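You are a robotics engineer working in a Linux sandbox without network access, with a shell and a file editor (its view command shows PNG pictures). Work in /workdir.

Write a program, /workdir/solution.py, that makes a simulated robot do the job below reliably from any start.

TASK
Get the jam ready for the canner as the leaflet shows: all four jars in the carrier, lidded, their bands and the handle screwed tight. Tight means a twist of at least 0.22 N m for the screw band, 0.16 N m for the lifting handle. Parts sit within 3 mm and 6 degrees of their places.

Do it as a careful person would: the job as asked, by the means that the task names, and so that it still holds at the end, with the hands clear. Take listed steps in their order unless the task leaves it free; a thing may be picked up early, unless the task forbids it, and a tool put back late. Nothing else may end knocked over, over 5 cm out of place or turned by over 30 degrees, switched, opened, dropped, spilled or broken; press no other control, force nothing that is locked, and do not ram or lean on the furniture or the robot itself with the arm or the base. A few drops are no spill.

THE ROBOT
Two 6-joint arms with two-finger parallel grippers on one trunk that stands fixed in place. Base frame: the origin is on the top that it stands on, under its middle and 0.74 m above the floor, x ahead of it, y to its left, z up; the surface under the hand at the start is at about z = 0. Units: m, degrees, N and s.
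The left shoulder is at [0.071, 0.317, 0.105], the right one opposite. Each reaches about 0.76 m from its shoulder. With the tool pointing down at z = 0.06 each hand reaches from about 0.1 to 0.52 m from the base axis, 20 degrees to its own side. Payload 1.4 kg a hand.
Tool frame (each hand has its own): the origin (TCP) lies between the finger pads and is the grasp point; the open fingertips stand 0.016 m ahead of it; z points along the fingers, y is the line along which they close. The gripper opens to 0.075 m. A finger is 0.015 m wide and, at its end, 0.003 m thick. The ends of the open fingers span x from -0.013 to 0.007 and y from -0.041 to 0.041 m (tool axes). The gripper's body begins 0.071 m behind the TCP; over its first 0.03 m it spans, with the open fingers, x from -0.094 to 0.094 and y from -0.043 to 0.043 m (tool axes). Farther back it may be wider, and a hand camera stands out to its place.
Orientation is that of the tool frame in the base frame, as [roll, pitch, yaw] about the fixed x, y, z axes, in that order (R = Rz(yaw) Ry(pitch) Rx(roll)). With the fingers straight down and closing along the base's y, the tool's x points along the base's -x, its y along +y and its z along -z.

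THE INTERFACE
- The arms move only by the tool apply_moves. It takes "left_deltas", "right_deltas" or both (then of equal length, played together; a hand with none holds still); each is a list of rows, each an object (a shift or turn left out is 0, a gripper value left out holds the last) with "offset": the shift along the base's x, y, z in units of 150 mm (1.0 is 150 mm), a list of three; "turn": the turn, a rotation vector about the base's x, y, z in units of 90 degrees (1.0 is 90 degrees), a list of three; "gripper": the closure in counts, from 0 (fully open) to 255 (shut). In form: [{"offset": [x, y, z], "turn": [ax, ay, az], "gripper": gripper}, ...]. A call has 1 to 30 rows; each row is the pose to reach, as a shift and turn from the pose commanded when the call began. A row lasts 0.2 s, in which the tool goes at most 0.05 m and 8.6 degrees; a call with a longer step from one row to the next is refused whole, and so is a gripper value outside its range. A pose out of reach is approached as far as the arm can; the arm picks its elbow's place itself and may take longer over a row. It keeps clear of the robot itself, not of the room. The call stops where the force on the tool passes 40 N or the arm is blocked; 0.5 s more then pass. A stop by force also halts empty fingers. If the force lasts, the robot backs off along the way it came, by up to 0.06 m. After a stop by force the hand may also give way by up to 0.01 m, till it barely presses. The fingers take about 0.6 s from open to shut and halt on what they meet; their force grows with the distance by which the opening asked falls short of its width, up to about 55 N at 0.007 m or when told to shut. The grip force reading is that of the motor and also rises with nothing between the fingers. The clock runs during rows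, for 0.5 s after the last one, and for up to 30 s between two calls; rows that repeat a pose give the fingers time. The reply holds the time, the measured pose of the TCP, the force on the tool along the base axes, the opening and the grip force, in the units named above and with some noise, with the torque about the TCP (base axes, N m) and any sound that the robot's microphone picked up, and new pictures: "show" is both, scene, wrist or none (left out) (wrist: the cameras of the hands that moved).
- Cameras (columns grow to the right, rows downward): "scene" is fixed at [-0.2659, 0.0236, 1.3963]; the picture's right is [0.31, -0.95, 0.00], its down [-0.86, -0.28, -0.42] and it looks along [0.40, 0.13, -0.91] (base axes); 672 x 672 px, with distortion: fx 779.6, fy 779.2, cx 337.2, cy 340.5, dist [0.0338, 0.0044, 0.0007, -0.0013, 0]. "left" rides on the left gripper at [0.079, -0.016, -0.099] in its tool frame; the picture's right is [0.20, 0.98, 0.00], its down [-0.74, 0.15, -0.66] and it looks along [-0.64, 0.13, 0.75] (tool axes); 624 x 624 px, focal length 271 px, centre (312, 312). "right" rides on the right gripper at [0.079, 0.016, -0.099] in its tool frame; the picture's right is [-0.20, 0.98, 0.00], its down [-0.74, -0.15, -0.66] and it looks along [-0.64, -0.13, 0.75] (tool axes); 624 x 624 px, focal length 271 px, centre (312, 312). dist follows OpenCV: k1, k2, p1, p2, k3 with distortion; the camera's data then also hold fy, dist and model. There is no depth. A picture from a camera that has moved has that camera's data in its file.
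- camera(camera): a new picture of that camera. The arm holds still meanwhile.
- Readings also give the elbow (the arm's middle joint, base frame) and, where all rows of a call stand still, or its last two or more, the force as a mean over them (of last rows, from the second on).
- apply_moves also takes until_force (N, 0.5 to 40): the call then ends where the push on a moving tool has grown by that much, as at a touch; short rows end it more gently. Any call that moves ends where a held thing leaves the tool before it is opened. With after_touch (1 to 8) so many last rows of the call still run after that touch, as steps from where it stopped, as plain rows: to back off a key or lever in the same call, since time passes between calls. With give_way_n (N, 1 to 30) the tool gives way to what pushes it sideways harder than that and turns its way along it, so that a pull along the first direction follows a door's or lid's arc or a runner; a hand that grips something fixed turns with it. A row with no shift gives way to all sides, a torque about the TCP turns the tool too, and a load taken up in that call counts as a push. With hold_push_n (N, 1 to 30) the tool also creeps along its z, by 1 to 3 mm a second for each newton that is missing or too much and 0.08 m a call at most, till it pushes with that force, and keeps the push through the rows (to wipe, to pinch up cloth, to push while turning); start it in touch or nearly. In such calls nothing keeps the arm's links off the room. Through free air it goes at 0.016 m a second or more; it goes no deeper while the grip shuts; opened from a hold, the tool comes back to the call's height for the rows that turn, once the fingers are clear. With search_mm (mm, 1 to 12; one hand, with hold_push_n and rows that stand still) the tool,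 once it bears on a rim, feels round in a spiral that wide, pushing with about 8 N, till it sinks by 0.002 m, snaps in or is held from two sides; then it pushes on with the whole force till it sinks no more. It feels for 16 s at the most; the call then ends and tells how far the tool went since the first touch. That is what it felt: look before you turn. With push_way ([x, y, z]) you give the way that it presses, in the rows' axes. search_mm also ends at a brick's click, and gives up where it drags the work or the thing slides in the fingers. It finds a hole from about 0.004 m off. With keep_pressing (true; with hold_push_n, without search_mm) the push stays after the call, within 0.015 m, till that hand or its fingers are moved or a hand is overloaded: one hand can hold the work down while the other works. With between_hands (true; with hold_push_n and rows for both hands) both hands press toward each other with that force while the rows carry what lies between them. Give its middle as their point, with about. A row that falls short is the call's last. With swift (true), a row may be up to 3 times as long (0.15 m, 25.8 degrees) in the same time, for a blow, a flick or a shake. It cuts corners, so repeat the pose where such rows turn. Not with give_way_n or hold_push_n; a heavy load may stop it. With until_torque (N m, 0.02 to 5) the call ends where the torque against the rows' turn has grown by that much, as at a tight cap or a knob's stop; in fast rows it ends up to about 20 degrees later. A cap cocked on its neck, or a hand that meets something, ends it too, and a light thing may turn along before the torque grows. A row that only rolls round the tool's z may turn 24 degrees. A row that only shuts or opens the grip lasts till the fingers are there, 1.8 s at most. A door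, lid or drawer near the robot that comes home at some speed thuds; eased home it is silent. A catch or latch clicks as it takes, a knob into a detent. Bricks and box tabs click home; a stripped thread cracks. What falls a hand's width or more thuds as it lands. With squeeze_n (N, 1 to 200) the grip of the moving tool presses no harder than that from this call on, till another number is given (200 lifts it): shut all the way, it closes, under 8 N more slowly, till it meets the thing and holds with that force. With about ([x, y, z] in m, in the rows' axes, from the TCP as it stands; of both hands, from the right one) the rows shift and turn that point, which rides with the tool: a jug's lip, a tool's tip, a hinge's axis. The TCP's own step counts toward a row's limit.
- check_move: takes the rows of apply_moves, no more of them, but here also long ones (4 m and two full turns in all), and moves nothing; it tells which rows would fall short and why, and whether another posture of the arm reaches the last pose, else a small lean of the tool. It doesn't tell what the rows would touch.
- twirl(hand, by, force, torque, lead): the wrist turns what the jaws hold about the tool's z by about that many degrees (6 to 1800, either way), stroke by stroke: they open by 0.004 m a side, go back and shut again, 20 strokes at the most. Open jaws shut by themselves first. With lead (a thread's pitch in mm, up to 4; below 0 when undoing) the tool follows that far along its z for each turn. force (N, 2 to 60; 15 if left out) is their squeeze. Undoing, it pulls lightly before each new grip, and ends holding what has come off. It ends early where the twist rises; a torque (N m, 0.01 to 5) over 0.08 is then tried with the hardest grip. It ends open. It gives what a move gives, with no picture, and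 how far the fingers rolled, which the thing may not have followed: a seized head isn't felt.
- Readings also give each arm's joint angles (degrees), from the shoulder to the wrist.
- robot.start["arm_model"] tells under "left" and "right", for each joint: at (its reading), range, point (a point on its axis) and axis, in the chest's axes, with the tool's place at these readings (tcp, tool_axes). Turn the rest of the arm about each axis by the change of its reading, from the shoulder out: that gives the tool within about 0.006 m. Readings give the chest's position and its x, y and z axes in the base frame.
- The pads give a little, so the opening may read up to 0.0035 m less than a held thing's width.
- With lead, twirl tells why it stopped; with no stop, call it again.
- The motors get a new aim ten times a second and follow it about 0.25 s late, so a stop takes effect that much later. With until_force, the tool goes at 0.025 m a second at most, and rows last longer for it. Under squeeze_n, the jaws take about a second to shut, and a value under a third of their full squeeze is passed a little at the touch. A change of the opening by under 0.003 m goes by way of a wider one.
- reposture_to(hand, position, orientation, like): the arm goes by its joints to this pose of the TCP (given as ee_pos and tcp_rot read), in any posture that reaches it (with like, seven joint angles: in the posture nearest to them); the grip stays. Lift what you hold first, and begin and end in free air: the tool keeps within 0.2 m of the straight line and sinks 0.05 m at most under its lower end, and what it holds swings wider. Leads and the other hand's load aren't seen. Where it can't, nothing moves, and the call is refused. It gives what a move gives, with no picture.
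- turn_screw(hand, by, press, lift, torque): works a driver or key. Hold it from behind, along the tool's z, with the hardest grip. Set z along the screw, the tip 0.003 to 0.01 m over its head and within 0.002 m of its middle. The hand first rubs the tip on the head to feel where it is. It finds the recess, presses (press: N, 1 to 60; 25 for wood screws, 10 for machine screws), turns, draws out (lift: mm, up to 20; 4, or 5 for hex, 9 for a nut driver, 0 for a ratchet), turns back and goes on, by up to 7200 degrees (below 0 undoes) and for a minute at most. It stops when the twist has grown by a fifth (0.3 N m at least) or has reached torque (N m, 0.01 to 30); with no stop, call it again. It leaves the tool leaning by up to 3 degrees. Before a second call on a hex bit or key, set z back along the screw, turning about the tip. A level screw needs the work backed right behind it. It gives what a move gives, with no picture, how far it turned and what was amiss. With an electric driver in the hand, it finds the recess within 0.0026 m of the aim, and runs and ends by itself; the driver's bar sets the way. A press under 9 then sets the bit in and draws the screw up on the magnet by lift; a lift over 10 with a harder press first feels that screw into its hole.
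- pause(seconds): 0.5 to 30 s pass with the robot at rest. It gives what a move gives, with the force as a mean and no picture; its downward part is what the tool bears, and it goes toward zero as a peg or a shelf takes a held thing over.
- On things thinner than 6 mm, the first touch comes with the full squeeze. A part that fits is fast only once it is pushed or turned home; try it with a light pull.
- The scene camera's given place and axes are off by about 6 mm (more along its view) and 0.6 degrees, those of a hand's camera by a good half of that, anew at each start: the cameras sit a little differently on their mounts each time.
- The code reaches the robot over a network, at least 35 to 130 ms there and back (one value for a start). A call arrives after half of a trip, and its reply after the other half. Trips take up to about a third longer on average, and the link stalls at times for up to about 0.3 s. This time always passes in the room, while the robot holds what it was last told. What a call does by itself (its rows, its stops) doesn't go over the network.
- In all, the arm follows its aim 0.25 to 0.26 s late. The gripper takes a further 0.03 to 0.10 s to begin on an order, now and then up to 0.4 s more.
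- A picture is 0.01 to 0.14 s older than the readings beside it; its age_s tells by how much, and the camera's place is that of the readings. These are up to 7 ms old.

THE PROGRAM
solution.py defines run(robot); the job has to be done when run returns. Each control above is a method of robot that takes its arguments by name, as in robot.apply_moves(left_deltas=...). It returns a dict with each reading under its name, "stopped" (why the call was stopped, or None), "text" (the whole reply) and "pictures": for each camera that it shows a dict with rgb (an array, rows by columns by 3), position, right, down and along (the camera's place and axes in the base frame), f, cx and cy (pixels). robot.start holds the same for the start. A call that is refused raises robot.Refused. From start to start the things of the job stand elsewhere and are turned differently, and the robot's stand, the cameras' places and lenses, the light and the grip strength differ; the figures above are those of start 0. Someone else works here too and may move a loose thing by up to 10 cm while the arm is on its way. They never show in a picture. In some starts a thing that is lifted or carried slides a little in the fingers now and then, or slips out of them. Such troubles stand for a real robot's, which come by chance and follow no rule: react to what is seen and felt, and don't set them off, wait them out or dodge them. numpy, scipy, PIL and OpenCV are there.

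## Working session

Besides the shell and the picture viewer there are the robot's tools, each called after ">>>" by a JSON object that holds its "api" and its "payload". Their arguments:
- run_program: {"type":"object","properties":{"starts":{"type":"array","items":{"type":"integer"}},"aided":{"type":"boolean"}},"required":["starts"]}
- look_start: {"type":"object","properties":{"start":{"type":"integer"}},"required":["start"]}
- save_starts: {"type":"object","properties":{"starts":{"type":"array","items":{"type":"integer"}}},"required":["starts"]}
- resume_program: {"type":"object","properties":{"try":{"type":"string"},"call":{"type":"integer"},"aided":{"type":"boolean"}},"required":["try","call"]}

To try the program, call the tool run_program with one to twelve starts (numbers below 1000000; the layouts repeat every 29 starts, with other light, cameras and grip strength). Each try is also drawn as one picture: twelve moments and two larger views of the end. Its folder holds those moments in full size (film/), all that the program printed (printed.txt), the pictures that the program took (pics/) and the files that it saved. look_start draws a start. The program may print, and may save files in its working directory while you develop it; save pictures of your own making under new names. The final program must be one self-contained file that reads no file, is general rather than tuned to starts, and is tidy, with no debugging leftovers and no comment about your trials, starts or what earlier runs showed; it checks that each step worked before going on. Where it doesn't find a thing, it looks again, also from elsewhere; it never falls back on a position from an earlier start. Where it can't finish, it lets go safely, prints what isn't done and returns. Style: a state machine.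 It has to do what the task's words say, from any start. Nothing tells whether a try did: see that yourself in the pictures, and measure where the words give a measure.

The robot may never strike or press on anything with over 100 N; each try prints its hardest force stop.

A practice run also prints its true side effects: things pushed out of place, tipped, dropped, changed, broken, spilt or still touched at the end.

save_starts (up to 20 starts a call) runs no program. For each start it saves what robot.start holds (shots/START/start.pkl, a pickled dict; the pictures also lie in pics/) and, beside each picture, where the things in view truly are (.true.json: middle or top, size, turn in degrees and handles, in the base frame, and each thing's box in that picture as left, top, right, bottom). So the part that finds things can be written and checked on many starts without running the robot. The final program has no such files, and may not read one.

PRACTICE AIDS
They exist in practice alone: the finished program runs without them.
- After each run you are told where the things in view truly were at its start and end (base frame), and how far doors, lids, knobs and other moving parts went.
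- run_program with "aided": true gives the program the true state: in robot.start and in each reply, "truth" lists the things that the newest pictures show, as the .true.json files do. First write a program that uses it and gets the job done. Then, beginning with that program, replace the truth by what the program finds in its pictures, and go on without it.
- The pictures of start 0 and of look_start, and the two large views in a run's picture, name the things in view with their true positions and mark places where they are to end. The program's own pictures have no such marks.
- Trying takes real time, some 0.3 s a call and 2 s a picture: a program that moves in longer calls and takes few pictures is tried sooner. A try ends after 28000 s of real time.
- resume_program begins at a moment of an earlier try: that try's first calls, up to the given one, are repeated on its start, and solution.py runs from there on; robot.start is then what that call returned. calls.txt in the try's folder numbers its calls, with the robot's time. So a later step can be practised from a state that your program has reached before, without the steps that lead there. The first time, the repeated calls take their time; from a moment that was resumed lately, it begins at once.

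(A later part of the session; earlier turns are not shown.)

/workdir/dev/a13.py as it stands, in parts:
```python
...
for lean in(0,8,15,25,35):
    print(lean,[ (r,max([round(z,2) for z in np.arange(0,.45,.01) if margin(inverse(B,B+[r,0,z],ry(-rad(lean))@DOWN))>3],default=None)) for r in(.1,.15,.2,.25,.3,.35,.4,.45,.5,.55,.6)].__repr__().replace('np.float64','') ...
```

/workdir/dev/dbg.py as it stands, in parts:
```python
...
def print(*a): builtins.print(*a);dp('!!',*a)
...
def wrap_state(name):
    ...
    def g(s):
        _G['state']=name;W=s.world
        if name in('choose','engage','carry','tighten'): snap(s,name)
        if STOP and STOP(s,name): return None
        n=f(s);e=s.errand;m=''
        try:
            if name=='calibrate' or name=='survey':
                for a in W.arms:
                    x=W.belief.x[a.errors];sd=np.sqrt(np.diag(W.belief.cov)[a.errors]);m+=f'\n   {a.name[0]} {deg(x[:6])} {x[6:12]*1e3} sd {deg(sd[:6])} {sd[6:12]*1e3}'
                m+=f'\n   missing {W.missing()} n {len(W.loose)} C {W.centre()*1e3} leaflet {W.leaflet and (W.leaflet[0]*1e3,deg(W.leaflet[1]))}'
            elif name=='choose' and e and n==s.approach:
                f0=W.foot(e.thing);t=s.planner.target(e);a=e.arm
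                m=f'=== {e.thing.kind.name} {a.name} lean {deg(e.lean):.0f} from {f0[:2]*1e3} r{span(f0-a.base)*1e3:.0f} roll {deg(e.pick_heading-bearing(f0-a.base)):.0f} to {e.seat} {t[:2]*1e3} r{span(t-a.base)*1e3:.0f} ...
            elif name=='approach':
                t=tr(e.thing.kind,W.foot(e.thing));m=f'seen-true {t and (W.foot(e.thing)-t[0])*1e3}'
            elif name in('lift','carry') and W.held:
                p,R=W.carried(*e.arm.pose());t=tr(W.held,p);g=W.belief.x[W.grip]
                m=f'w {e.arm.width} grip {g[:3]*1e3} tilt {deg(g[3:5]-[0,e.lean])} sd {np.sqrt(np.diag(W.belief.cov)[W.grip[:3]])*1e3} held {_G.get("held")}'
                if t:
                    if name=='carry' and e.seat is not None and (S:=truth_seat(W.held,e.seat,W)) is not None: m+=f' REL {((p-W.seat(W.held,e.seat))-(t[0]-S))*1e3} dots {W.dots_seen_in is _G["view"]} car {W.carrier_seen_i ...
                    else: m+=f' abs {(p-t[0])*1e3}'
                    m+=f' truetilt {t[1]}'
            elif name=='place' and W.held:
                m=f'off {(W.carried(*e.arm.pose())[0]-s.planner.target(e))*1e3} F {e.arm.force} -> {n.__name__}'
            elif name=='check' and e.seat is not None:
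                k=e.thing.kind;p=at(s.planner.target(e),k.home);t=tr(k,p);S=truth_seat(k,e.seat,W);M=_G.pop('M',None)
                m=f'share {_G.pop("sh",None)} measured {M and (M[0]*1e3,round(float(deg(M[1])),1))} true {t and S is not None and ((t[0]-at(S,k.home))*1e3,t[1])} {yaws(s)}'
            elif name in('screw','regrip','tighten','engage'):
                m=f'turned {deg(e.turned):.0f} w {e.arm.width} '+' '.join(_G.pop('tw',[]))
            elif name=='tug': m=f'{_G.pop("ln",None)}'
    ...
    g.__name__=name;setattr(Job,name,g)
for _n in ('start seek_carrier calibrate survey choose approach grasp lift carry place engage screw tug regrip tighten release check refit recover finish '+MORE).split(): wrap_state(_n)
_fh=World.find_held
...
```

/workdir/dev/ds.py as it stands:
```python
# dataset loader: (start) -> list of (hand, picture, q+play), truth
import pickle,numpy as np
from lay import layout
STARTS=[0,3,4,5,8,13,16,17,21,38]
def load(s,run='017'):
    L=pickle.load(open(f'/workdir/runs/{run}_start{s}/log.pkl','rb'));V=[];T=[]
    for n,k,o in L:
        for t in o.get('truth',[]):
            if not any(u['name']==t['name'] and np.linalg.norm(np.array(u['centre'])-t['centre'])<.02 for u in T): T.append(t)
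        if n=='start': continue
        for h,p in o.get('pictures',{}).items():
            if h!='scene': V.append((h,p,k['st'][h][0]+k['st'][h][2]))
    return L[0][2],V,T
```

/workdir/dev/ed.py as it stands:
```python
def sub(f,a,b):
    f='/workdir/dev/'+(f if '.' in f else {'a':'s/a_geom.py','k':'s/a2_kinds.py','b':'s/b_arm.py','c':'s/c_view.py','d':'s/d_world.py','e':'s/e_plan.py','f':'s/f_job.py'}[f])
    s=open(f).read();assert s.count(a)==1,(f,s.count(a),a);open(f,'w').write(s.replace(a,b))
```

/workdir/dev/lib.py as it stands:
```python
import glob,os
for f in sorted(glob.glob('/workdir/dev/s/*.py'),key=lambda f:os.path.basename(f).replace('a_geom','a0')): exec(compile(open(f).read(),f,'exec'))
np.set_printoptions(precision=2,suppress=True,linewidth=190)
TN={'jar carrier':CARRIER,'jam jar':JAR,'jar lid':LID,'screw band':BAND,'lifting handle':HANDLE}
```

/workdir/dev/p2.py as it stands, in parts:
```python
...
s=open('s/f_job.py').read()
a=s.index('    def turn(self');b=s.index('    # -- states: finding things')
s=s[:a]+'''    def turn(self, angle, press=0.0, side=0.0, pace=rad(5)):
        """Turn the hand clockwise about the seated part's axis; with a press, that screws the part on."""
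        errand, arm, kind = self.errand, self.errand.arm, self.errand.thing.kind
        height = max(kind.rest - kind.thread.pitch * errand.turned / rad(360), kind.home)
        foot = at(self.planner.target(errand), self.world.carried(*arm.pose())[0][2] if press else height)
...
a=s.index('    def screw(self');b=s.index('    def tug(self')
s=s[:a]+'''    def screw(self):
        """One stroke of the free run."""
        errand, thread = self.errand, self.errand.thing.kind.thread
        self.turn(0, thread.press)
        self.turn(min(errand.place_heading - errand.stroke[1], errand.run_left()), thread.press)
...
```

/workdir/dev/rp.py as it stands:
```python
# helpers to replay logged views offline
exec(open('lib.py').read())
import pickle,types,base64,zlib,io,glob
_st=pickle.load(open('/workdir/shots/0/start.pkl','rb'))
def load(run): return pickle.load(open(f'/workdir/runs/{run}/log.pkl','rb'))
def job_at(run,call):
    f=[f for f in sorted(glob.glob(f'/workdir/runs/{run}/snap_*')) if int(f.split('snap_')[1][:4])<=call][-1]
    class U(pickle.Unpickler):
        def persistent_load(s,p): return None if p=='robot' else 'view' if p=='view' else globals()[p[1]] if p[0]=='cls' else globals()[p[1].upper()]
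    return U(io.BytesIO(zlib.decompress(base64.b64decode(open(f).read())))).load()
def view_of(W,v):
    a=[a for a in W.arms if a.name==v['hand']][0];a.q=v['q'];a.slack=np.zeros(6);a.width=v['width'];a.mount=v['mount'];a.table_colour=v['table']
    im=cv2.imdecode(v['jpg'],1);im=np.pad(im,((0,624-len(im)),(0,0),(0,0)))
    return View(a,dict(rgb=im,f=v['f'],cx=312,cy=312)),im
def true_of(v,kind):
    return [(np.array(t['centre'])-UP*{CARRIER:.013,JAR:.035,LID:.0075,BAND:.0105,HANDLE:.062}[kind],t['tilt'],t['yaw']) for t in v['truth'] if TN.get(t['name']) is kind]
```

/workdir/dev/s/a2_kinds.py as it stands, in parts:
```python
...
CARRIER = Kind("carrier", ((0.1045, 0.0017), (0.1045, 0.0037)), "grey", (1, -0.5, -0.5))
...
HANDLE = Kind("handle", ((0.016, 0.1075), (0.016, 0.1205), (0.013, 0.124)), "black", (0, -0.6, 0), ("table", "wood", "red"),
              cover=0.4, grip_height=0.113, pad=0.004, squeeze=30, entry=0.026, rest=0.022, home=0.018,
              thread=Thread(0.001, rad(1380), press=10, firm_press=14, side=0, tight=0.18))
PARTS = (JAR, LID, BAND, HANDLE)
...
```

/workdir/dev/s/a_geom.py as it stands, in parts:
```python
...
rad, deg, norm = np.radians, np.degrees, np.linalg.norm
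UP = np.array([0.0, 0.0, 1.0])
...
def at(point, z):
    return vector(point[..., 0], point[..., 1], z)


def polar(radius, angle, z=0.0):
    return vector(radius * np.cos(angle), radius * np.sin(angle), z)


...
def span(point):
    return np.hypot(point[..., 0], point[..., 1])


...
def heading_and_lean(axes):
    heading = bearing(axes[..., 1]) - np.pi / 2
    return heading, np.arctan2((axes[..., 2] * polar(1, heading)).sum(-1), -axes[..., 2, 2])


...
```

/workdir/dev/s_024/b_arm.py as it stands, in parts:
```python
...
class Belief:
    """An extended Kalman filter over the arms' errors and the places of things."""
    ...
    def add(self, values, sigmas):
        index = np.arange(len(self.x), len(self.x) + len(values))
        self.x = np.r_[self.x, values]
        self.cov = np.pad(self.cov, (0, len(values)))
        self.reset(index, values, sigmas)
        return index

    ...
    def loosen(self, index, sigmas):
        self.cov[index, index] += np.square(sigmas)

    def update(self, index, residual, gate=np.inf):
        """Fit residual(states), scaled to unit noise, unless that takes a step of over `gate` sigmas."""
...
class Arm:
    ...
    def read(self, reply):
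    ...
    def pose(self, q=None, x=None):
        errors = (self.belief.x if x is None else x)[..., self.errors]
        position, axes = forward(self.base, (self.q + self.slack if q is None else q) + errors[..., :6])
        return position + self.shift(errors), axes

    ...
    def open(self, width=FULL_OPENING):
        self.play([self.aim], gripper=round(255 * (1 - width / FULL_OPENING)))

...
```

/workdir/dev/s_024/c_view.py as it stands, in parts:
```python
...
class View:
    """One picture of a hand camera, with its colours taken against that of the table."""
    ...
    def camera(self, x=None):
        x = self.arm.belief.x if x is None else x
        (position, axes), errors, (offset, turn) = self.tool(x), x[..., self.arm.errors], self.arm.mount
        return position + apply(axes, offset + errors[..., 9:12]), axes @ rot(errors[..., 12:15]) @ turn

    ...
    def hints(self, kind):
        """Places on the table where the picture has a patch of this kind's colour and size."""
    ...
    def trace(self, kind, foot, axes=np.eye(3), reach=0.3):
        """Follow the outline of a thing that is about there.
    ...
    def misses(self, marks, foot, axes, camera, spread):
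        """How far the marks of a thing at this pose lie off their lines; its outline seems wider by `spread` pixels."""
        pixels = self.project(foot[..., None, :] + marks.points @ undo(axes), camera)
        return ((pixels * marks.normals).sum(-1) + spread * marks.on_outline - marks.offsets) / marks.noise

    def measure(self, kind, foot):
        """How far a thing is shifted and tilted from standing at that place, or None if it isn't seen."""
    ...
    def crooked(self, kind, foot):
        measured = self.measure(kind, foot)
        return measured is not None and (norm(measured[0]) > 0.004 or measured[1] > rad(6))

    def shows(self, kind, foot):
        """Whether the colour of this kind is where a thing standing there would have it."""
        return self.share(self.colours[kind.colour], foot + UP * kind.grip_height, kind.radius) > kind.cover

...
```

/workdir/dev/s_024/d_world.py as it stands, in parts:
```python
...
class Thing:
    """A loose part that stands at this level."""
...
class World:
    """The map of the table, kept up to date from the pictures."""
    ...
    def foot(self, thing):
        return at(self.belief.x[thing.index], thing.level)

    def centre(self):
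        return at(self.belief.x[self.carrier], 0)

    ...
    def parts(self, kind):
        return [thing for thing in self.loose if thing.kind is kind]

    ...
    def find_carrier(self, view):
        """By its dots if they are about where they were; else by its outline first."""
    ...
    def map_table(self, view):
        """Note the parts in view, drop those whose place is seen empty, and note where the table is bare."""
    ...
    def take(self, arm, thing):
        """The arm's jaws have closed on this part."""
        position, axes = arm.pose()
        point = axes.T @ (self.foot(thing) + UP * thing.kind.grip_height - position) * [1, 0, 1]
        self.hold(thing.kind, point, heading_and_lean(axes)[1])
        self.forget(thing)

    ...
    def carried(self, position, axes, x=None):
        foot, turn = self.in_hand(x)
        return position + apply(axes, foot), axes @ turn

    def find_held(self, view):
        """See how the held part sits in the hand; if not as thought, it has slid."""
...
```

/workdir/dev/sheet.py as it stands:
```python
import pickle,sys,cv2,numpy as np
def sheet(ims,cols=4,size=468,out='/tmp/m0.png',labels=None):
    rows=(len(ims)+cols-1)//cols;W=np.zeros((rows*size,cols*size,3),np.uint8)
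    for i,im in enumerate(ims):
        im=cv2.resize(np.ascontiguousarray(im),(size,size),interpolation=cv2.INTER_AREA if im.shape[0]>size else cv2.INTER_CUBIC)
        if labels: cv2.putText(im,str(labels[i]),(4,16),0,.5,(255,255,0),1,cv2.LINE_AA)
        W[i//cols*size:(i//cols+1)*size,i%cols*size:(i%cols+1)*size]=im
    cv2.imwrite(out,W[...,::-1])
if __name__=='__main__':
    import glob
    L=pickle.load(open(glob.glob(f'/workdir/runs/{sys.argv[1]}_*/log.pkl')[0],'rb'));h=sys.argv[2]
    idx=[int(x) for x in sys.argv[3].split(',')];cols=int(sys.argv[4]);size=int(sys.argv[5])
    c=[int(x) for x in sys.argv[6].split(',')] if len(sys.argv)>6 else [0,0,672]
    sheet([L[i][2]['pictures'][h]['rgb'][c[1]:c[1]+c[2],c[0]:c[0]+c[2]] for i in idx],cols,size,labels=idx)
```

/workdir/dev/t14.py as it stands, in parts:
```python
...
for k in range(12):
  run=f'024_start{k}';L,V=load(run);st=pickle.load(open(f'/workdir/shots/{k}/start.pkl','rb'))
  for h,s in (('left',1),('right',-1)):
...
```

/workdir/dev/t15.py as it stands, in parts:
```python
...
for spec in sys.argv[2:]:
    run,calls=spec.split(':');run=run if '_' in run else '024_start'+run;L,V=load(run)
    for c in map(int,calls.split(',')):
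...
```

View /tmp/m0.png

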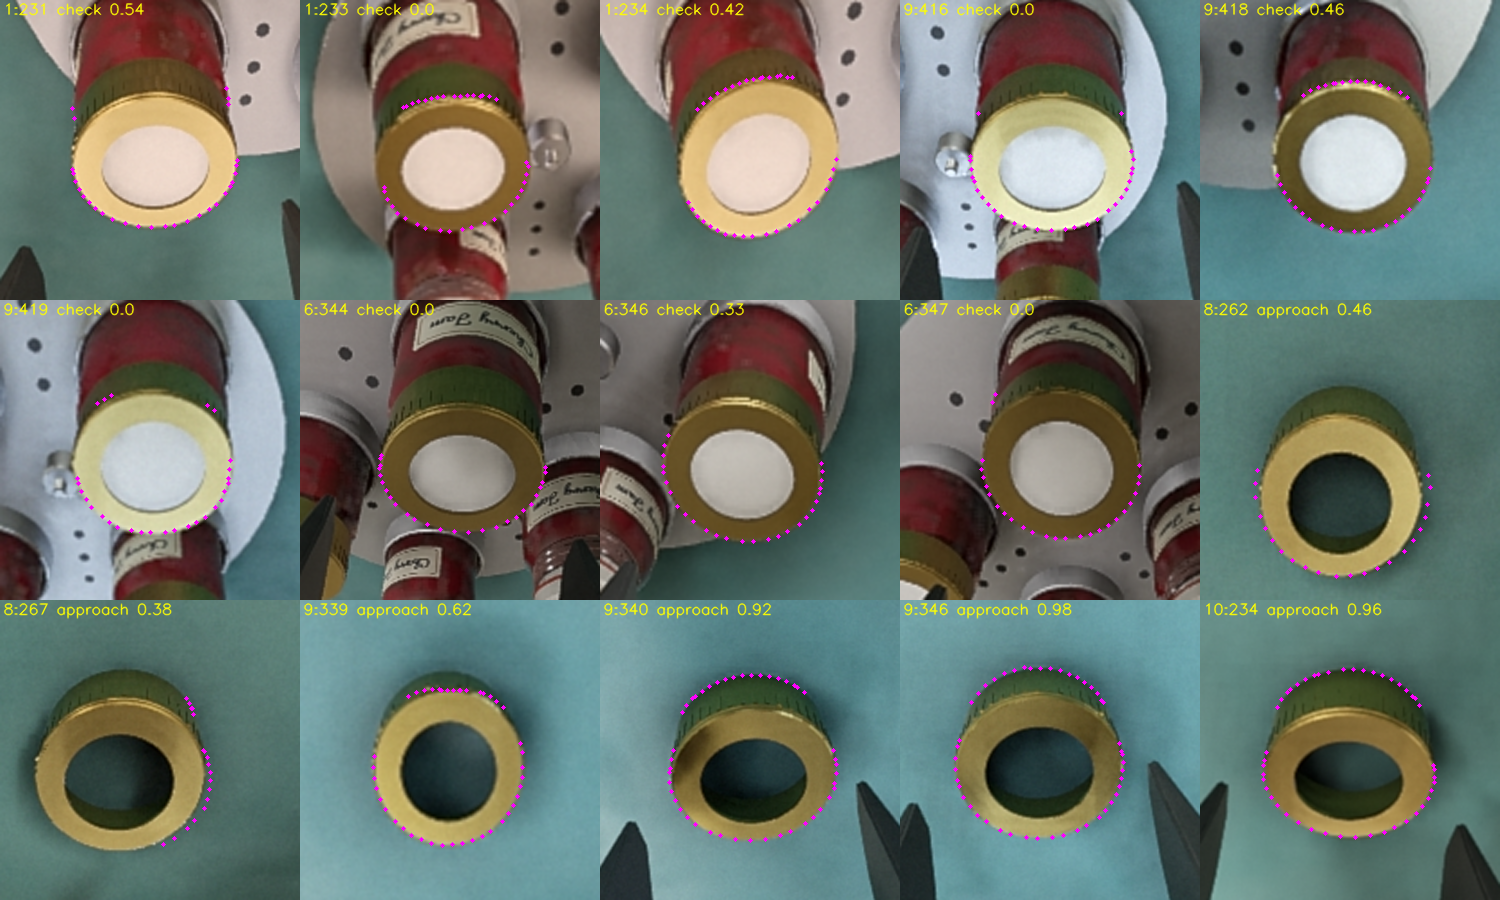

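```bash
cd /workdir/dev; cat > t20.py <<'E'
# replay the views after a snapshot, telling each fit: t20.py run first last
exec(open('rp.py').read())
import sys
run=sys.argv[1];run=run if '_' in run else '024_start'+run;lo,hi=int(sys.argv[2]),int(sys.argv[3])
L,V=load(run);J=job_at(run,lo);W=J.world
up=Belief.update
def upd(s,index,residual,gate=np.inf):
    x0,c0=s.x.copy(),s.cov.copy();ok=up(s,index,residual,gate)
    if not ok:
        up(s,index,residual);d=(s.x-x0)[index];g=np.sqrt(d@np.linalg.pinv(c0[np.ix_(index,index)],rcond=1e-14)@d);r=residual(s.x[None])[0]
        print('      gate',round(g,1),'rms',np.sqrt((r**2).mean()).round(2),(d/np.sqrt(np.diag(c0)[index]+1e-18)).round(1));s.x,s.cov=x0,c0
    return ok
Belief.update=upd
fs=World.fit_standing
def fs2(s,view,marks,index):
    b=s.belief.x[index].copy();ok=fs(s,view,marks,index)
    if span(at(b,0)-view.arm.pose()[0])<.08: print('    fit',b*1e3,'->',s.belief.x[index]*1e3,ok,len(marks.points),round(marks.noise,1),'spread',s.belief.x[s.spread])
    return ok
World.fit_standing=fs2
for v in V:
    if lo<v['call']<=hi:
        view,im=view_of(W,v);a=view.arm;W.belief.loosen(a.errors[6:9],[.0004]*3)
        if v['state']=='approach':
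            t=min(W.parts(globals()[v['job'][0].upper()]),key=lambda t:span(W.foot(t)-a.pose()[0]));W.belief.loosen(t.index,[.003,.003])
            print(v['call'],a.name,'r',span(a.pose()[0]-a.base).round(3),'true',min((f for f,_,_ in true_of(v,t.kind)),key=lambda f:span(f-a.pose()[0]))*1e3,'q',deg(a.q))
        W.find_carrier(view);W.map_table(view)
        if v['state']=='approach': print('   seen',t.seen_in is view)
E
python t20.py 9 336 346; python t20.py 8 260 267;python t20.py 10 230 240
```

```text
339 right r 0.317 true [ 129.  -607.     0.5] q [-78.36  13.29  79.37  79.21   1.47   0.76]
    fit [ 128.09 -612.7 ] -> [ 127.43 -615.61] True 43 2.0 spread [-0.63]
   seen True
340 right r 0.323 true [ 129.  -607.     0.5] q [-78.45  14.78 104.45  52.02   0.91   0.46]
      gate 5.7 rms 0.46 [-0.   0.4 -0.3  0.2  0.3 -0.   0.1 -0.1 -2.5  0.1 -0.   0.   0.  -0.  -0.  -0.1 -0.1 -2.   0.2 -0.1 -0.   4.3  0.4  0.8]
    fit [ 127.43 -615.61] -> [ 127.43 -615.61] False 45 0.8 spread [0.]
      gate 5.6 rms 0.46 [-0.   0.4 -0.2  0.1  0.2 -0.   0.1 -0.  -2.6  0.1  0.   0.   0.  -0.1 -0.  -0.   0.  -2.   0.2 -0.1  0.   4.2  0.  -0. ]
    fit [ 128. -612.] -> [ 128. -612.] False 45 0.8 spread [0.]
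   seen False
    fit [ 127.39 -615.61] -> [ 127.92 -612.75] True 43 0.8 spread [1.08]
    fit [ 127.99 -613.89] -> [ 128.32 -613.22] True 45 0.7 spread [0.47]
345 right r 0.323 true [ 129.  -607.     0.5] q [-72.79  17.96  78.69  82.95   1.11  44.98]
    fit [ 128.35 -613.24] -> [ 129.04 -613.04] True 46 1.4 spread [-0.42]
   seen True
346 right r 0.322 true [ 129.  -607.     0.5] q [-72.47  19.02  99.73  60.55   0.82  44.36]
    fit [ 129.04 -613.04] -> [ 128.5  -612.32] True 46 0.7 spread [1.25]
   seen True
262 left r 0.499 true [450.    7.    0.5] q [-37.93  48.8   30.5   77.2   -1.3    1.69]
      gate 7.1 rms 0.43 [ 0.   0.8 -0.7  0.5 -0.1 -0.1 -0.1  0.1 -1.6  0.3 -0.1 -0.  -0.  -0.3 -0.1 -0.5  0.3 -1.6  0.2  0.3  0.   5.1  2.7 -1.6]
    fit [448.65   5.61] -> [448.65   5.61] False 46 0.7 spread [0.]
      gate 5.8 rms 0.44 [ 0.   0.6 -0.4  0.2 -0.  -0.   0.  -0.  -1.4  0.3 -0.  -0.  -0.  -0.3 -0.   0.   0.  -1.4  0.1  0.1  0.   5.3 -0.  -0. ]
    fit [460.   0.] -> [460.   0.] False 46 0.7 spread [0.]
   seen False
    fit [448.65   5.61] -> [453.88   2.45] True 45 0.7 spread [0.84]
      gate 6.1 rms 0.38 [ 0.   1.  -1.2  0.8  0.9  0.3 -0.4  0.1  1.1  0.7  0.4 -0.4  0.9 -0.   0.2  0.1 -1.6  1.5 -1.7 -1.1 -0.2  0.3 -1.   1. ]
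267 left r 0.512 true [450.    7.    0.5] q [-35.65  54.69  32.01  77.05   4.58  49.41]
      gate 11.3 rms 1.15 [-0.1  1.5 -1.6  1.3  2.  -1.  -1.7  0.1 -2.3  0.6 -0.7  0.8  1.5 -1.2 -1.4 -4.7  0.3 -2.4 -1.3  0.7  5.   1.4 -0.1  0. ]
      gate 9.5 rms 0.49 [-0.   1.2 -0.5  0.3  0.4 -0.1 -0.1 -0.  -3.2  0.4 -0.   0.1  0.3 -0.7 -0.1 -0.3  0.2 -2.8 -0.   0.2 -0.   7.3  2.  -1.5]
    fit [449.99   5.69] -> [449.99   5.69] False 46 0.7 spread [0.]
      gate 8.9 rms 0.49 [ 0.   1.1 -0.4  0.2  0.2  0.   0.  -0.1 -3.2  0.4  0.   0.   0.1 -0.6 -0.   0.   0.  -2.7 -0.1  0.1 -0.   7.4 -0.1 -0. ]
    fit [460.   0.] -> [460.   0.] False 46 0.7 spread [0.]
   seen False
233 left r 0.453 true [ 230.  -119.     0.5] q [-66.76  43.19  43.47  81.56   0.5    0.66]
    fit [ 229.83 -122.6 ] -> [ 231.32 -121.63] True 44 0.8 spread [1.03]
   seen True
234 left r 0.453 true [ 230.  -119.     0.5] q [-66.53  39.84  67.4   60.73   0.65   0.88]
    fit [ 231.32 -121.63] -> [ 230.67 -121.59] True 46 0.7 spread [1.3]
   seen True
    fit [ 230.67 -121.59] -> [ 230.18 -121.14] True 45 0.7 spread [0.66]
    fit [183.73  -0.48] -> [184.03   0.31] True 29 2.6 spread [0.18]
239 left r 0.322 true [184.    1.    0.5] q [-63.82  15.78  76.65  83.57   4.33  28.37]
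    fit [184.14   0.45] -> [184.72   2.06] True 45 0.7 spread [0.49]
   seen True
240 left r 0.321 true [184.    1.    0.5] q [-64.1   16.63 102.71  56.67   4.46  28.36]
    fit [184.54   2.28] -> [184.23   1.16] True 48 0.7 spread [0.85]
   seen True
```

```bash
cd /workdir/dev; cat > t21.py <<'E'
# apparent height error of standing parts in the approach views, by kind and reach
exec(open('rp.py').read())
import sys,pickle
rows=[]
for k in range(12):
    run=f'024_start{k}';L,V=load(run);W=job_at(run,200).world;x0=None
    for i,v in enumerate(V):
        if v['state']!='approach' or not v['job'][0]: continue
        kind=globals()[v['job'][0].upper()];W.belief.x[:len(v['x'])][:52]=v['x'][:52]
        view,im=view_of(W,v);a=view.arm;T=true_of(v,kind)
        if not T: continue
        foot=at(min((t[0] for t in T),key=lambda f:span(f-a.pose()[0])),0)
        if span(foot-a.pose()[0])>.07: continue
        H=[h for h in view.hints(kind) if span(h-foot)<.03];c=[(t,f) for f in [foot]+H if (t:=view.trace(kind,f))]
        if not c: continue
        (m,sh),f=max(c,key=lambda c:c[0][1])
        if sh<.75: continue
        B=Belief();ix=B.add(f,[.05]*3);cam=view.camera();B.update(ix,lambda x:view.misses(m,x,np.eye(3),cam,0))
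        r=view.misses(m,B.x,np.eye(3),cam,0)
        rows.append((k,v['call'],kind.name,a.name,span(a.pose()[0]-a.base),norm(cam[0]-foot-UP*kind.height),B.x[2]*1e3,r.std(),deg(heading_and_lean(a.pose()[1])[1]),deg(a.q[5]),V[i-1]['state']=='approach'))
pickle.dump(rows,open('/tmp/t21.pkl','wb'))
for kind in PARTS:
    for low in (False,True):
        R=[r for r in rows if r[2]==kind.name and r[-1]==low]
        if R:
            A=np.array([[r[4],r[5],r[6],r[7]] for r in R]);print(kind.name,low,len(R),'dist',A[:,1].mean().round(3),'dz',A[:,2].mean().round(1),A[:,2].std().round(1),'rms',A[:,3].mean().round(2),'slope',np.polyfit(A[:,0]-.3,A[:,2],1).round(1))
for k in range(12): print(k,[(r[2][0]+r[3][0],round(r[4]*1e3),round(r[6],1)) for r in rows if r[0]==k and r[-1]].__repr__().replace('np.float64','').replace("'",''))
E
time python t21.py
```

```text
jar False 49 dist 0.197 dz 1.1 1.4 rms 0.51 slope [1.2 1.1]
jar True 45 dist 0.149 dz 0.6 1.2 rms 0.55 slope [0.7 0.6]
lid False 50 dist 0.234 dz 1.7 2.7 rms 0.44 slope [6.1 1.3]
lid True 41 dist 0.149 dz 0.8 1.8 rms 0.45 slope [-3.2  1. ]
band False 45 dist 0.223 dz 2.7 3.0 rms 0.24 slope [14.2  1.1]
band True 50 dist 0.147 dz 1.5 2.3 rms 0.32 slope [3.  1.2]
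handle False 3 dist 0.172 dz -1.4 0.4 rms 0.29 slope [ 2.5 -1. ]
handle True 3 dist 0.143 dz -1.0 0.9 rms 0.39 slope [ 6.2 -0.1]
0 [(jl, 429, (1.0)), (jl, 429, (0.4)), (jl, 218, (1.2)), (jl, 306, (0.1)), (jl, 127, (1.6)), (ll, 202, (1.1)), (lr, 490, (0.1)), (ll, 123, (1.9)), (lr, 119, (0.1)), (ll, 372, (0.7)), (bl, 460, (3.4)), (bl, 558, (1.4)), (bl, 345, (2.4)), (br, 249, (-0.6)), (bl, 494, (3.0)), (hl, 231, (-0.4))]
1 [(jl, 383, (-0.9)), (jl, 358, (-2.3)), (jl, 249, (-0.7)), (jl, 163, (1.3)), (lr, 256, (1.7)), (lr, 202, (0.5)), (lr, 463, (-5.1)), (lr, 224, (-0.4)), (br, 371, (-3.6)), (bl, 495, (3.3)), (br, 314, (-2.0)), (br, 400, (-4.6)), (bl, 467, (1.4)), (hl, 129, (-2.3))]
2 [(jl, 183, (-0.4)), (jl, 277, (0.3)), (jl, 275, (-0.6)), (jl, 328, (-1.2)), (jl, 152, (-0.9)), (jl, 126, (0.8)), (ll, 497, (0.1)), (ll, 542, (2.0)), (ll, 415, (-0.8)), (lr, 167, (4.0)), (ll, 425, (-1.9)), (bl, 345, (0.6)), (bl, 509, (-0.3)), (br, 241, (1.5)), (bl, 405, (0.1)), (br, 316, (-1.1)), (bl, 491, (2.6))]
3 [(jl, 398, (0.4)), (jl, 329, (2.8)), (jl, 331, (1.7)), (ll, 391, (0.9)), (ll, 390, (2.7)), (bl, 510, (2.5)), (bl, 531, (3.0)), (br, 433, (0.7)), (bl, 351, (1.3)), (br, 139, (4.0)), (bl, 351, (-0.0)), (hl, 115, (-0.3))]
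4 [(jl, 224, (0.6)), (jl, 225, (-0.3)), (jl, 183, (-0.2)), (lr, 462, (2.3)), (lr, 336, (-1.3))]
5 [(jl, 159, (0.9)), (jl, 308, (-0.4)), (lr, 272, (1.0)), (lr, 496, (-2.3)), (ll, 367, (1.4)), (br, 207, (1.1)), (br, 332, (-0.3))]
6 [(jl, 260, (0.9)), (jl, 446, (-0.3)), (jl, 484, (1.3)), (jl, 137, (2.9)), (ll, 488, (4.3)), (ll, 237, (2.2)), (bl, 410, (-0.3)), (bl, 350, (2.0)), (bl, 432, (4.2)), (br, 400, (0.5)), (bl, 486, (3.2))]
7 [(jl, 389, (-0.5)), (jl, 269, (-0.4)), (jl, 178, (0.3)), (jl, 424, (0.6)), (ll, 489, (2.6)), (ll, 231, (1.1)), (lr, 387, (-0.1)), (lr, 172, (0.7)), (ll, 316, (2.8)), (bl, 425, (2.5)), (bl, 514, (3.7)), (br, 245, (0.3)), (bl, 404, (2.2)), (br, 434, (-2.8))]
8 [(jl, 299, (0.5)), (jl, 239, (0.8)), (jl, 457, (4.7)), (jl, 564, (2.5)), (ll, 470, (-2.6)), (ll, 188, (2.2)), (ll, 301, (2.4)), (lr, 282, (0.5)), (ll, 389, (-0.1)), (bl, 426, (-0.5))]
9 [(jr, 369, (1.3)), (jr, 468, (0.2)), (jl, 189, (1.7)), (jr, 381, (0.9)), (lr, 398, (-1.6)), (lr, 221, (0.8)), (lr, 321, (1.3)), (lr, 133, (2.3)), (br, 455, (-1.3)), (br, 398, (1.2)), (br, 323, (6.3)), (br, 322, (6.3)), (br, 518, (3.2)), (br, 287, (0.0))]
10 [(jl, 415, (-0.2)), (jl, 210, (1.7)), (jl, 467, (1.4)), (ll, 513, (1.0)), (ll, 503, (2.6)), (bl, 352, (3.1)), (bl, 453, (5.8)), (bl, 321, (4.5)), (bl, 452, (3.7)), (br, 351, (1.1)), (bl, 380, (2.0))]
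11 [(jl, 299, (-0.7)), (jl, 157, (1.5)), (jl, 167, (0.4)), (lr, 455, (2.0)), (lr, 357, (1.2)), (br, 409, (-1.2)), (bl, 319, (3.3)), (br, 221, (-0.1))]
real	0m22.453s
user	0m38.634s
sys	0m0.627s
```

```bash
cd /workdir/dev; cat lib.py; cat pl1.py; python - <<'E'
exec(open('rp.py').read())
L,V=load('024_start3')
print(len(L),len(V));print([(v['call'],v['state'][:4],v['job'][0] and v['job'][0][0],v['job'][1],v['job'][2] and v['job'][2][0]) for v in V][:60])
print(L[47][0],L[47][2].keys());print(V[40]['truth'][:3])
E
```

```text
import glob,os
for f in sorted(glob.glob('/workdir/dev/s/*.py'),key=lambda f:os.path.basename(f).replace('a_geom','a0')): exec(compile(open(f).read(),f,'exec'))
np.set_printoptions(precision=2,suppress=True,linewidth=190)
TN={'jar carrier':CARRIER,'jam jar':JAR,'jar lid':LID,'screw band':BAND,'lifting handle':HANDLE}
# planner check on all layouts (truth as map)
exec(open('lib.py').read())
import ds,pickle,sys,time,types,glob
from lay import layout
st=ds.load(0)[0];extra={s%29:ds.load(s)[2] for s in ds.STARTS}
def world_of(k):
    T=extra.get(k) or layout(k);W=World(types.SimpleNamespace(start=st));W.bare[:]=(abs(GRID[...,1])<.7)&(GRID[...,0]<.75)
    for t in T:
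        kd=TN.get(t['name']);c=np.array(t['centre'])
        if kd is CARRIER: W.belief.x[W.carrier]=[*c[:2],rad(t['yaw'])]
        elif kd: W.loose.append(Thing(kd,W.belief.add(c[:2],[0,0]),clearest=1))
        elif t['name']=='leaflet':
            a=rad(t['yaw']+90);W.leaflet=(at(c,0)-polar(.093,a),a);W.bare&=((GRID-W.leaflet[0])@about(2,a))[...,0]<0
        else: W.bare&=span(GRID-c)>.05
    return W
if __name__=='__main__':
  for k in map(int,sys.argv[1].split(',')) if len(sys.argv)>1 else range(29):
    W=world_of(k);P=Planner(W);out='';t0=time.time();n0=len(W.loose)
    for kind in PARTS:
        while W.empty_seats(kind) and len(out)<400:
            if not W.parts(kind): out+=' (unknown)';W.seated[kind].add(W.empty_seats(kind)[0]);continue
            e=P.errand(kind)
            if e is None: out+=f' FAIL {kind.name} {[W.foot(t)[:2] for t in W.parts(kind)]}';W.seated[kind]=set(range(4 if kind is not HANDLE else 1));W.loose=[t for t in W.loose if t.kind is not kind];break
            out+=f" {kind.name[0] if e.seat is not None else '>'}{e.arm.name[0].upper()}{deg(e.lean):.0f}"+(f'/{deg(e.stroke[0]-e.stroke[1]):.0f}' if e.stroke else '')
            if e.seat is None: W.belief.x[e.thing.index]=e.spot[:2]
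            else: W.loose.remove(e.thing);W.seated[kind].add(e.seat)
    print(k,n0,out,'%.0fs'%(time.time()-t0),flush=True)
538 105
[(8, 'seek', None, None, None), (9, 'cali', None, None, None), (10, 'cali', None, None, None), (11, 'cali', None, None, None), (12, 'cali', None, None, None), (13, 'cali', None, None, None), (17, 'cali', None, None, None), (18, 'cali', None, None, None), (19, 'cali', None, None, None), (20, 'cali', None, None, None), (21, 'cali', None, None, None), (22, 'surv', None, None, None), (23, 'surv', None, None, None), (24, 'surv', None, None, None), (25, 'surv', None, None, None), (27, 'surv', None, None, None), (28, 'surv', None, None, None), (31, 'surv', None, None, None), (32, 'surv', None, None, None), (33, 'surv', None, None, None), (34, 'surv', None, None, None), (35, 'surv', None, None, None), (36, 'surv', None, None, None), (38, 'surv', None, None, None), (40, 'surv', None, None, None), (41, 'surv', None, None, None), (42, 'surv', None, None, None), (43, 'surv', None, None, None), (45, 'appr', 'j', 0, None), (46, 'appr', 'j', 0, None), (49, 'lift', 'j', 0, 'j'), (50, 'carr', 'j', 0, 'j'), (62, 'chec', 'j', 0, None), (64, 'appr', 'j', 3, None), (65, 'appr', 'j', 3, None), (68, 'lift', 'j', 3, 'j'), (70, 'carr', 'j', 3, 'j'), (77, 'chec', 'j', 3, None), (80, 'appr', 'j', 1, None), (81, 'appr', 'j', 1, None), (84, 'lift', 'j', 1, 'j'), (86, 'carr', 'j', 1, 'j'), (93, 'chec', 'j', 1, None), (95, 'appr', 'j', 2, None), (96, 'appr', 'j', 2, None), (99, 'lift', 'j', 2, 'j'), (101, 'carr', 'j', 2, 'j'), (111, 'chec', 'j', 2, None), (113, 'appr', 'l', 3, None), (114, 'appr', 'l', 3, None), (123, 'lift', 'l', 3, 'l'), (124, 'carr', 'l', 3, 'l'), (130, 'chec', 'l', 3, None), (132, 'appr', 'l', 2, None), (133, 'appr', 'l', 2, None), (142, 'lift', 'l',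 2, 'l'), (144, 'carr', 'l', 2, 'l'), (154, 'chec', 'l', 2, None), (156, 'appr', 'l', 1, None), (157, 'appr', 'l', 1, None)]
apply_moves dict_keys(['stopped', 'text', 'time', 'left_ee_pos', 'left_tcp_rot', 'left_ft_force', 'left_moment', 'left_grip_width', 'left_finger_force', 'left_joint angles', 'left_elbow', 'right_ee_pos', 'right_tcp_rot', 'right_ft_force', 'right_moment', 'right_grip_width', 'right_finger_force', 'right_joint angles', 'right_elbow', "left joints allow a turn about the tool's z of", 'chest position', 'chest axes', 'truth'])
[{'name': 'jar carrier', 'centre': [0.343, 0.228, 0.013], 'size': [0.208, 0.208, 0.026], 'yaw': -124.0, 'tilt': 0, 'foot_top_z': [0.0, 0.026]}, {'name': 'jam jar', 'centre': [0.407, 0.241, 0.04], 'size': [0.054, 0.054, 0.07], 'yaw': 126.0, 'tilt': 0, 'foot_top_z': [0.005, 0.075]}, {'name': 'jar lid', 'centre': [0.12, -0.125, 0.008], 'size': [0.044, 0.044, 0.015], 'yaw': 52.0, 'tilt': 0, 'foot_top_z': [0.0, 0.015]}]
```

```bash
cd /workdir/dev; cat > rb.py <<'E'
# replay benchmark: all views of logged runs through the present perception.  rb.py tag run,run,... [patch.py]
import os;os.environ['OMP_NUM_THREADS']=os.environ['OPENBLAS_NUM_THREADS']='1'
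exec(open('rp.py').read())
import sys,multiprocessing as mp
cv2.setNumThreads(1)
if len(sys.argv)>3: exec(open(sys.argv[3]).read())
def near(v,kind,p,lim=.06):
    T=true_of(v,kind);t=min(T,key=lambda t:norm(t[0]-p),default=None);return t if t and span(t[0]-p)<lim else None
def replay(run):
    L,V=load(run);st=dict(_st);st.update(L[0][2]);W=World(types.SimpleNamespace(start=st));R=[];vs={v['call']:v for v in V};prev=None;thing=None;car=None;lastq={}
    for call,(n,k,o) in enumerate(L,1):
        hand=k.get('hand') or next((x.split('_')[0] for x in k if x.endswith('_deltas')),None)
        if not hand: continue
        a=[a for a in W.arms if a.name==hand][0];v=vs.get(call)
        if v and v['job'][2] and not W.held:
            kind=globals()[v['job'][2].upper()];p=a.pose()[0];c=[t for t in W.parts(kind) if span(W.foot(t)-p)<.04]
            W.take(a,c[0] if c else Thing(kind,W.belief.add(p[:2],[.002]*2),level=kind.home*(p[2]>kind.home+.005 and kind is not HANDLE)))
        a.read(o)
        if not v: continue
        if not v['job'][2]: W.held=None
        s=v['state'];a.mount=v['mount'];kind=v['job'][0] and globals()[v['job'][0].upper()];seat=v['job'][1]
        first=prev!=s;prev=s
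        if s in('seek_carrier','calibrate','survey','carry') or s=='approach' and first or s in('check','recover') and not first: TRAVEL(W,a,lastq.get(hand)) 
        lastq[hand]=a.q
        if s=='approach':
            thing=min(W.parts(kind),key=lambda t:span(W.foot(t)-a.pose()[0]),default=None)
            if thing: W.belief.loosen(thing.index,[.003,.003])
        im=cv2.imdecode(v['jpg'],1);view=View(a,dict(rgb=np.pad(im,((0,624-len(im)),(0,0),(0,0))),f=v['f'],cx=312,cy=312))
        W.find_carrier(view)
        if W.carrier_seen_in and not W.held and s not in('seek_carrier','calibrate'): W.map_table(view)
        car=near(v,CARRIER,W.centre()) or car
        r=dict(run=run,call=call,state=s,kind=kind and kind.name,hand=hand,r=span(a.pose()[0]-a.base),lean=deg(heading_and_lean(a.pose()[1])[1]),dots=W.dots_seen_in is view,car=W.carrier_seen_in is view,first=first)
        if seat is not None and car:
            S=min((at(car[0],0)+polar(0 if kind is HANDLE else .066,rad(car[2]+45+90*k)) for k in range(4)),key=lambda x:span(x-a.pose()[0]))
            seat=min(range(1 if kind is HANDLE else 4),key=lambda n:span(W.seat(kind,n)-a.pose()[0]))
        if s=='approach':
            t=near(v,kind,a.pose()[0]*[1,1,0],.04);r.update(there=t is not None,seen=bool(thing and thing.seen_in is view))
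            if t and thing: r['abs']=(W.foot(thing)-t[0])*1e3
        elif W.held:
            r['found']=W.find_held(view);p,Rr=W.carried(*a.pose());t=near(v,W.held,p);r['grip']=W.belief.x[W.grip].copy();r['tilt']=deg(np.arccos(Rr[2,2]))
            if t:
                r['truetilt']=t[1];r['abs']=(p-t[0])*1e3
                if s=='carry' and seat is not None: r['rel']=((p+Rr[:,2]*W.held.height/2-UP*W.held.height/2-W.seat(kind,seat))-(t[0]-S))*1e3;r['radial']=Rr[:,0]*0+polar(1,heading_and_lean(a.pose()[1])[0])
        elif s=='check' and seat is not None:
            if first: sn=seat;St=S
            foot=at(W.seat(kind,sn),kind.home);r.update(CHECK(view,kind,foot));t=near(v,kind,foot,.02)
            r['true']=t and ((t[0]-at(St,kind.home))*1e3,t[1])
        if s in('survey','approach','check'):
            r['ghosts']=[(t.kind.name,(W.foot(t)[:2]*1e3).round()) for t in W.loose if t.seen_in is view and not near(v,t.kind,W.foot(t),.02)];r['n']=len(W.loose)
        R.append(r)
    return R
if 'TRAVEL' not in globals():
    def TRAVEL(W,a,q): W.belief.loosen(a.errors[6:9],[.0004]*3)
if 'CHECK' not in globals():
    def CHECK(view,kind,foot): return dict(shows=view.shows(kind,foot),crooked=view.crooked(kind,foot),measure=view.measure(kind,foot))
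if __name__=='__main__':
    runs=[r if '_' in r else '024_start'+r for r in sys.argv[2].split(',')] if sys.argv[2]!='all' else [f'024_start{k}' for k in range(12)]
    R=sum(mp.Pool(2).map(replay,runs,1),[]);pickle.dump(R,open(f'/tmp/rb_{sys.argv[1]}.pkl','wb'))
    os.system(f'python rs.py {sys.argv[1]}')
E
cat > rs.py <<'E'
import pickle,sys,numpy as np
np.set_printoptions(precision=1,suppress=True,linewidth=200)
R=pickle.load(open(f'/tmp/rb_{sys.argv[1]}.pkl','rb'));nm=lambda r:f"{r['run'].replace('024_start','')}:{r['call']}"
for k in('jar','lid','band','handle'):
    A=[r for r in R if r['kind']==k and 'rel' in r and abs(r['rel'][2])<15]
    if not A: continue
    E=np.array([[r['rel']@r['radial'],np.cross(r['radial'],r['rel'])[2],r['rel'][2]] for r in A]);h=np.hypot(E[:,0],E[:,1])
    print(k,len(A),'mean',E.mean(0),'sd',E.std(0),'rms xy %.2f'%np.sqrt((h**2).mean()),'worst',[(nm(A[i]),round(float(h[i]),1)) for i in np.argsort(-h)[:5]])
    H=[r for r in R if r['kind']==k and 'found' in r];print('    not found',[nm(r) for r in H if not r['found']],'tilt off',[(nm(r),round(float(r['tilt']),1),r['truetilt']) for r in H if 'truetilt' in r and abs(r['tilt']-r['truetilt'])>2.5])
print('unseen',[(nm(r),r['kind']) for r in R if r['state']=='approach' and r['there'] and not r['seen']])
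print('ghosts',[(nm(r),r['ghosts']) for r in R if r.get('ghosts')])
C=[r for r in R if 'shows' in r and r['true']]
print('check alarms',[(nm(r),r['kind'],bool(r['shows']),bool(r['crooked']),r['true'][1]) for r in C if not r['shows'] or r['crooked'] and r['kind']!='jar' or r['true'][1]>4])
E
time python rb.py base all
```

```text
jar 49 mean [ 0.2  0.3 -0.3] sd [0.9 0.6 1.1] rms xy 1.16 worst [('0:106', 4.4), ('1:98', 1.8), ('8:114', 1.8), ('1:63', 1.7), ('1:78', 1.6)]
    not found [] tilt off [('0:105', 4.1, 1), ('1:98', 5.3, 1), ('11:96', 6.2, 1)]
lid 48 mean [-0.4 -0.1  0.2] sd [1.3 0.8 1.4] rms xy 1.58 worst [('4:180', 3.5), ('1:154', 3.2), ('6:184', 3.2), ('3:181', 2.6), ('1:172', 2.5)]
    not found [] tilt off [('4:190', 2.5, 10), ('4:191', 1.8, 10)]
band 40 mean [ 0.6  0.  -0.2] sd [1.  0.7 1.1] rms xy 1.37 worst [('3:322', 3.9), ('3:388', 3.5), ('3:244', 2.5), ('6:307', 2.0), ('6:427', 1.9)]
    not found ['7:436', '7:438'] tilt off [('7:436', 0.6, 12), ('7:438', 1.2, 89)]
handle 8 mean [ 0.5  0.2 -0.2] sd [1.3 0.5 1.2] rms xy 1.47 worst [('3:435', 3.1), ('1:449', 2.0), ('0:482', 1.4), ('2:456', 0.9), ('2:465', 0.6)]
    not found [] tilt off [('2:446', 1.5, 4), ('2:455', 1.1, 4), ('2:465', 0.6, 4), ('2:471', 1.1, 4), ('2:481', 1.7, 5), ('2:483', 1.2, 4)]
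unseen [('7:305', 'band'), ('8:262', 'band'), ('8:267', 'band'), ('9:340', 'band'), ('9:346', 'band'), ('10:234', 'band')]
ghosts [('1:233', [('lid', array([233., 223.]))]), ('2:506', [('handle', array([182.,  11.]))]), ('2:531', [('handle', array([181.,  12.]))]), ('7:258', [('band', array([ 256., -448.]))])]
check alarms [('1:231', 'band', True, True, 0), ('1:233', 'band', True, True, 0), ('1:234', 'band', True, True, 0), ('1:550', 'handle', True, True, 0), ('3:189', 'lid', True, False, 10), ('3:534', 'handle', True, True, 0), ('3:535', 'handle', True, True, 0), ('6:196', 'lid', True, False, 12), ('6:344', 'band', False, False, 0), ('6:346', 'band', False, False, 0), ('6:347', 'band', False, False, 0), ('9:205', 'lid', True, True, 0), ('9:259', 'band', True, True, 0), ('9:261', 'band', True, True, 0), ('9:262', 'band', True, True, 0), ('9:416', 'band', True, True, 0), ('9:418', 'band', False, True, 0), ('9:419', 'band', True, True, 0), ('9:434', 'band', False, True, 0), ('9:435', 'band', False, True, 0), ('9:436', 'band', True, True, 0), ('9:453', 'band', True, True, 0), ('9:454', 'band', False, True, 0), ('9:455', 'band', True, True, 0), ('9:471', 'band', False, False, 0), ('9:472', 'band', False, True, 0), ('9:473', 'band', True, True, 0), ('9:491', 'band', True, True, 0), ('9:492', 'band', False, True, 0), ('9:493', 'band', True, True, 0)]
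real	2m52.990s
user	5m17.669s
sys	0m3.190s
```

```bash
cd /workdir/dev; cp -r s s_030; python - <<'E'
from ed import sub
sub('k','''    cover: float = 0        # the least''','''    mirrored: int = 0       # how many of the lowest rings mirror what is around them, and so aren't traced
    cover: float = 0        # the least''')
sub('k','''"gold", (0.5, 0.5, -1),
            cover=0.25,''','''"gold", (0.8, 0.1, -0.7), ("table", "gold"),
            mirrored=1, cover=0.25,''')
sub('c','''        rings = np.vstack([polar(radius, np.arange(96) * np.pi / 48, height) for radius, height in kind.rings])''',
'''        rings = np.vstack([polar(radius, np.arange(96) * np.pi / 48, height) for radius, height in kind.rings[kind.mirrored:]])''')
E
python t15.py BAND 1:231,233,234 9:416,418,419 6:344,346,347 8:262,267 9:339,340,346 10:234 2>&1 | tail -3; python t21.py | grep band
```

```text
band False 52 dist 0.226 dz 3.4 3.1 rms 0.49 slope [13.3  2.2]
band True 51 dist 0.149 dz 2.3 2.4 rms 0.96 slope [4. 2.]
```

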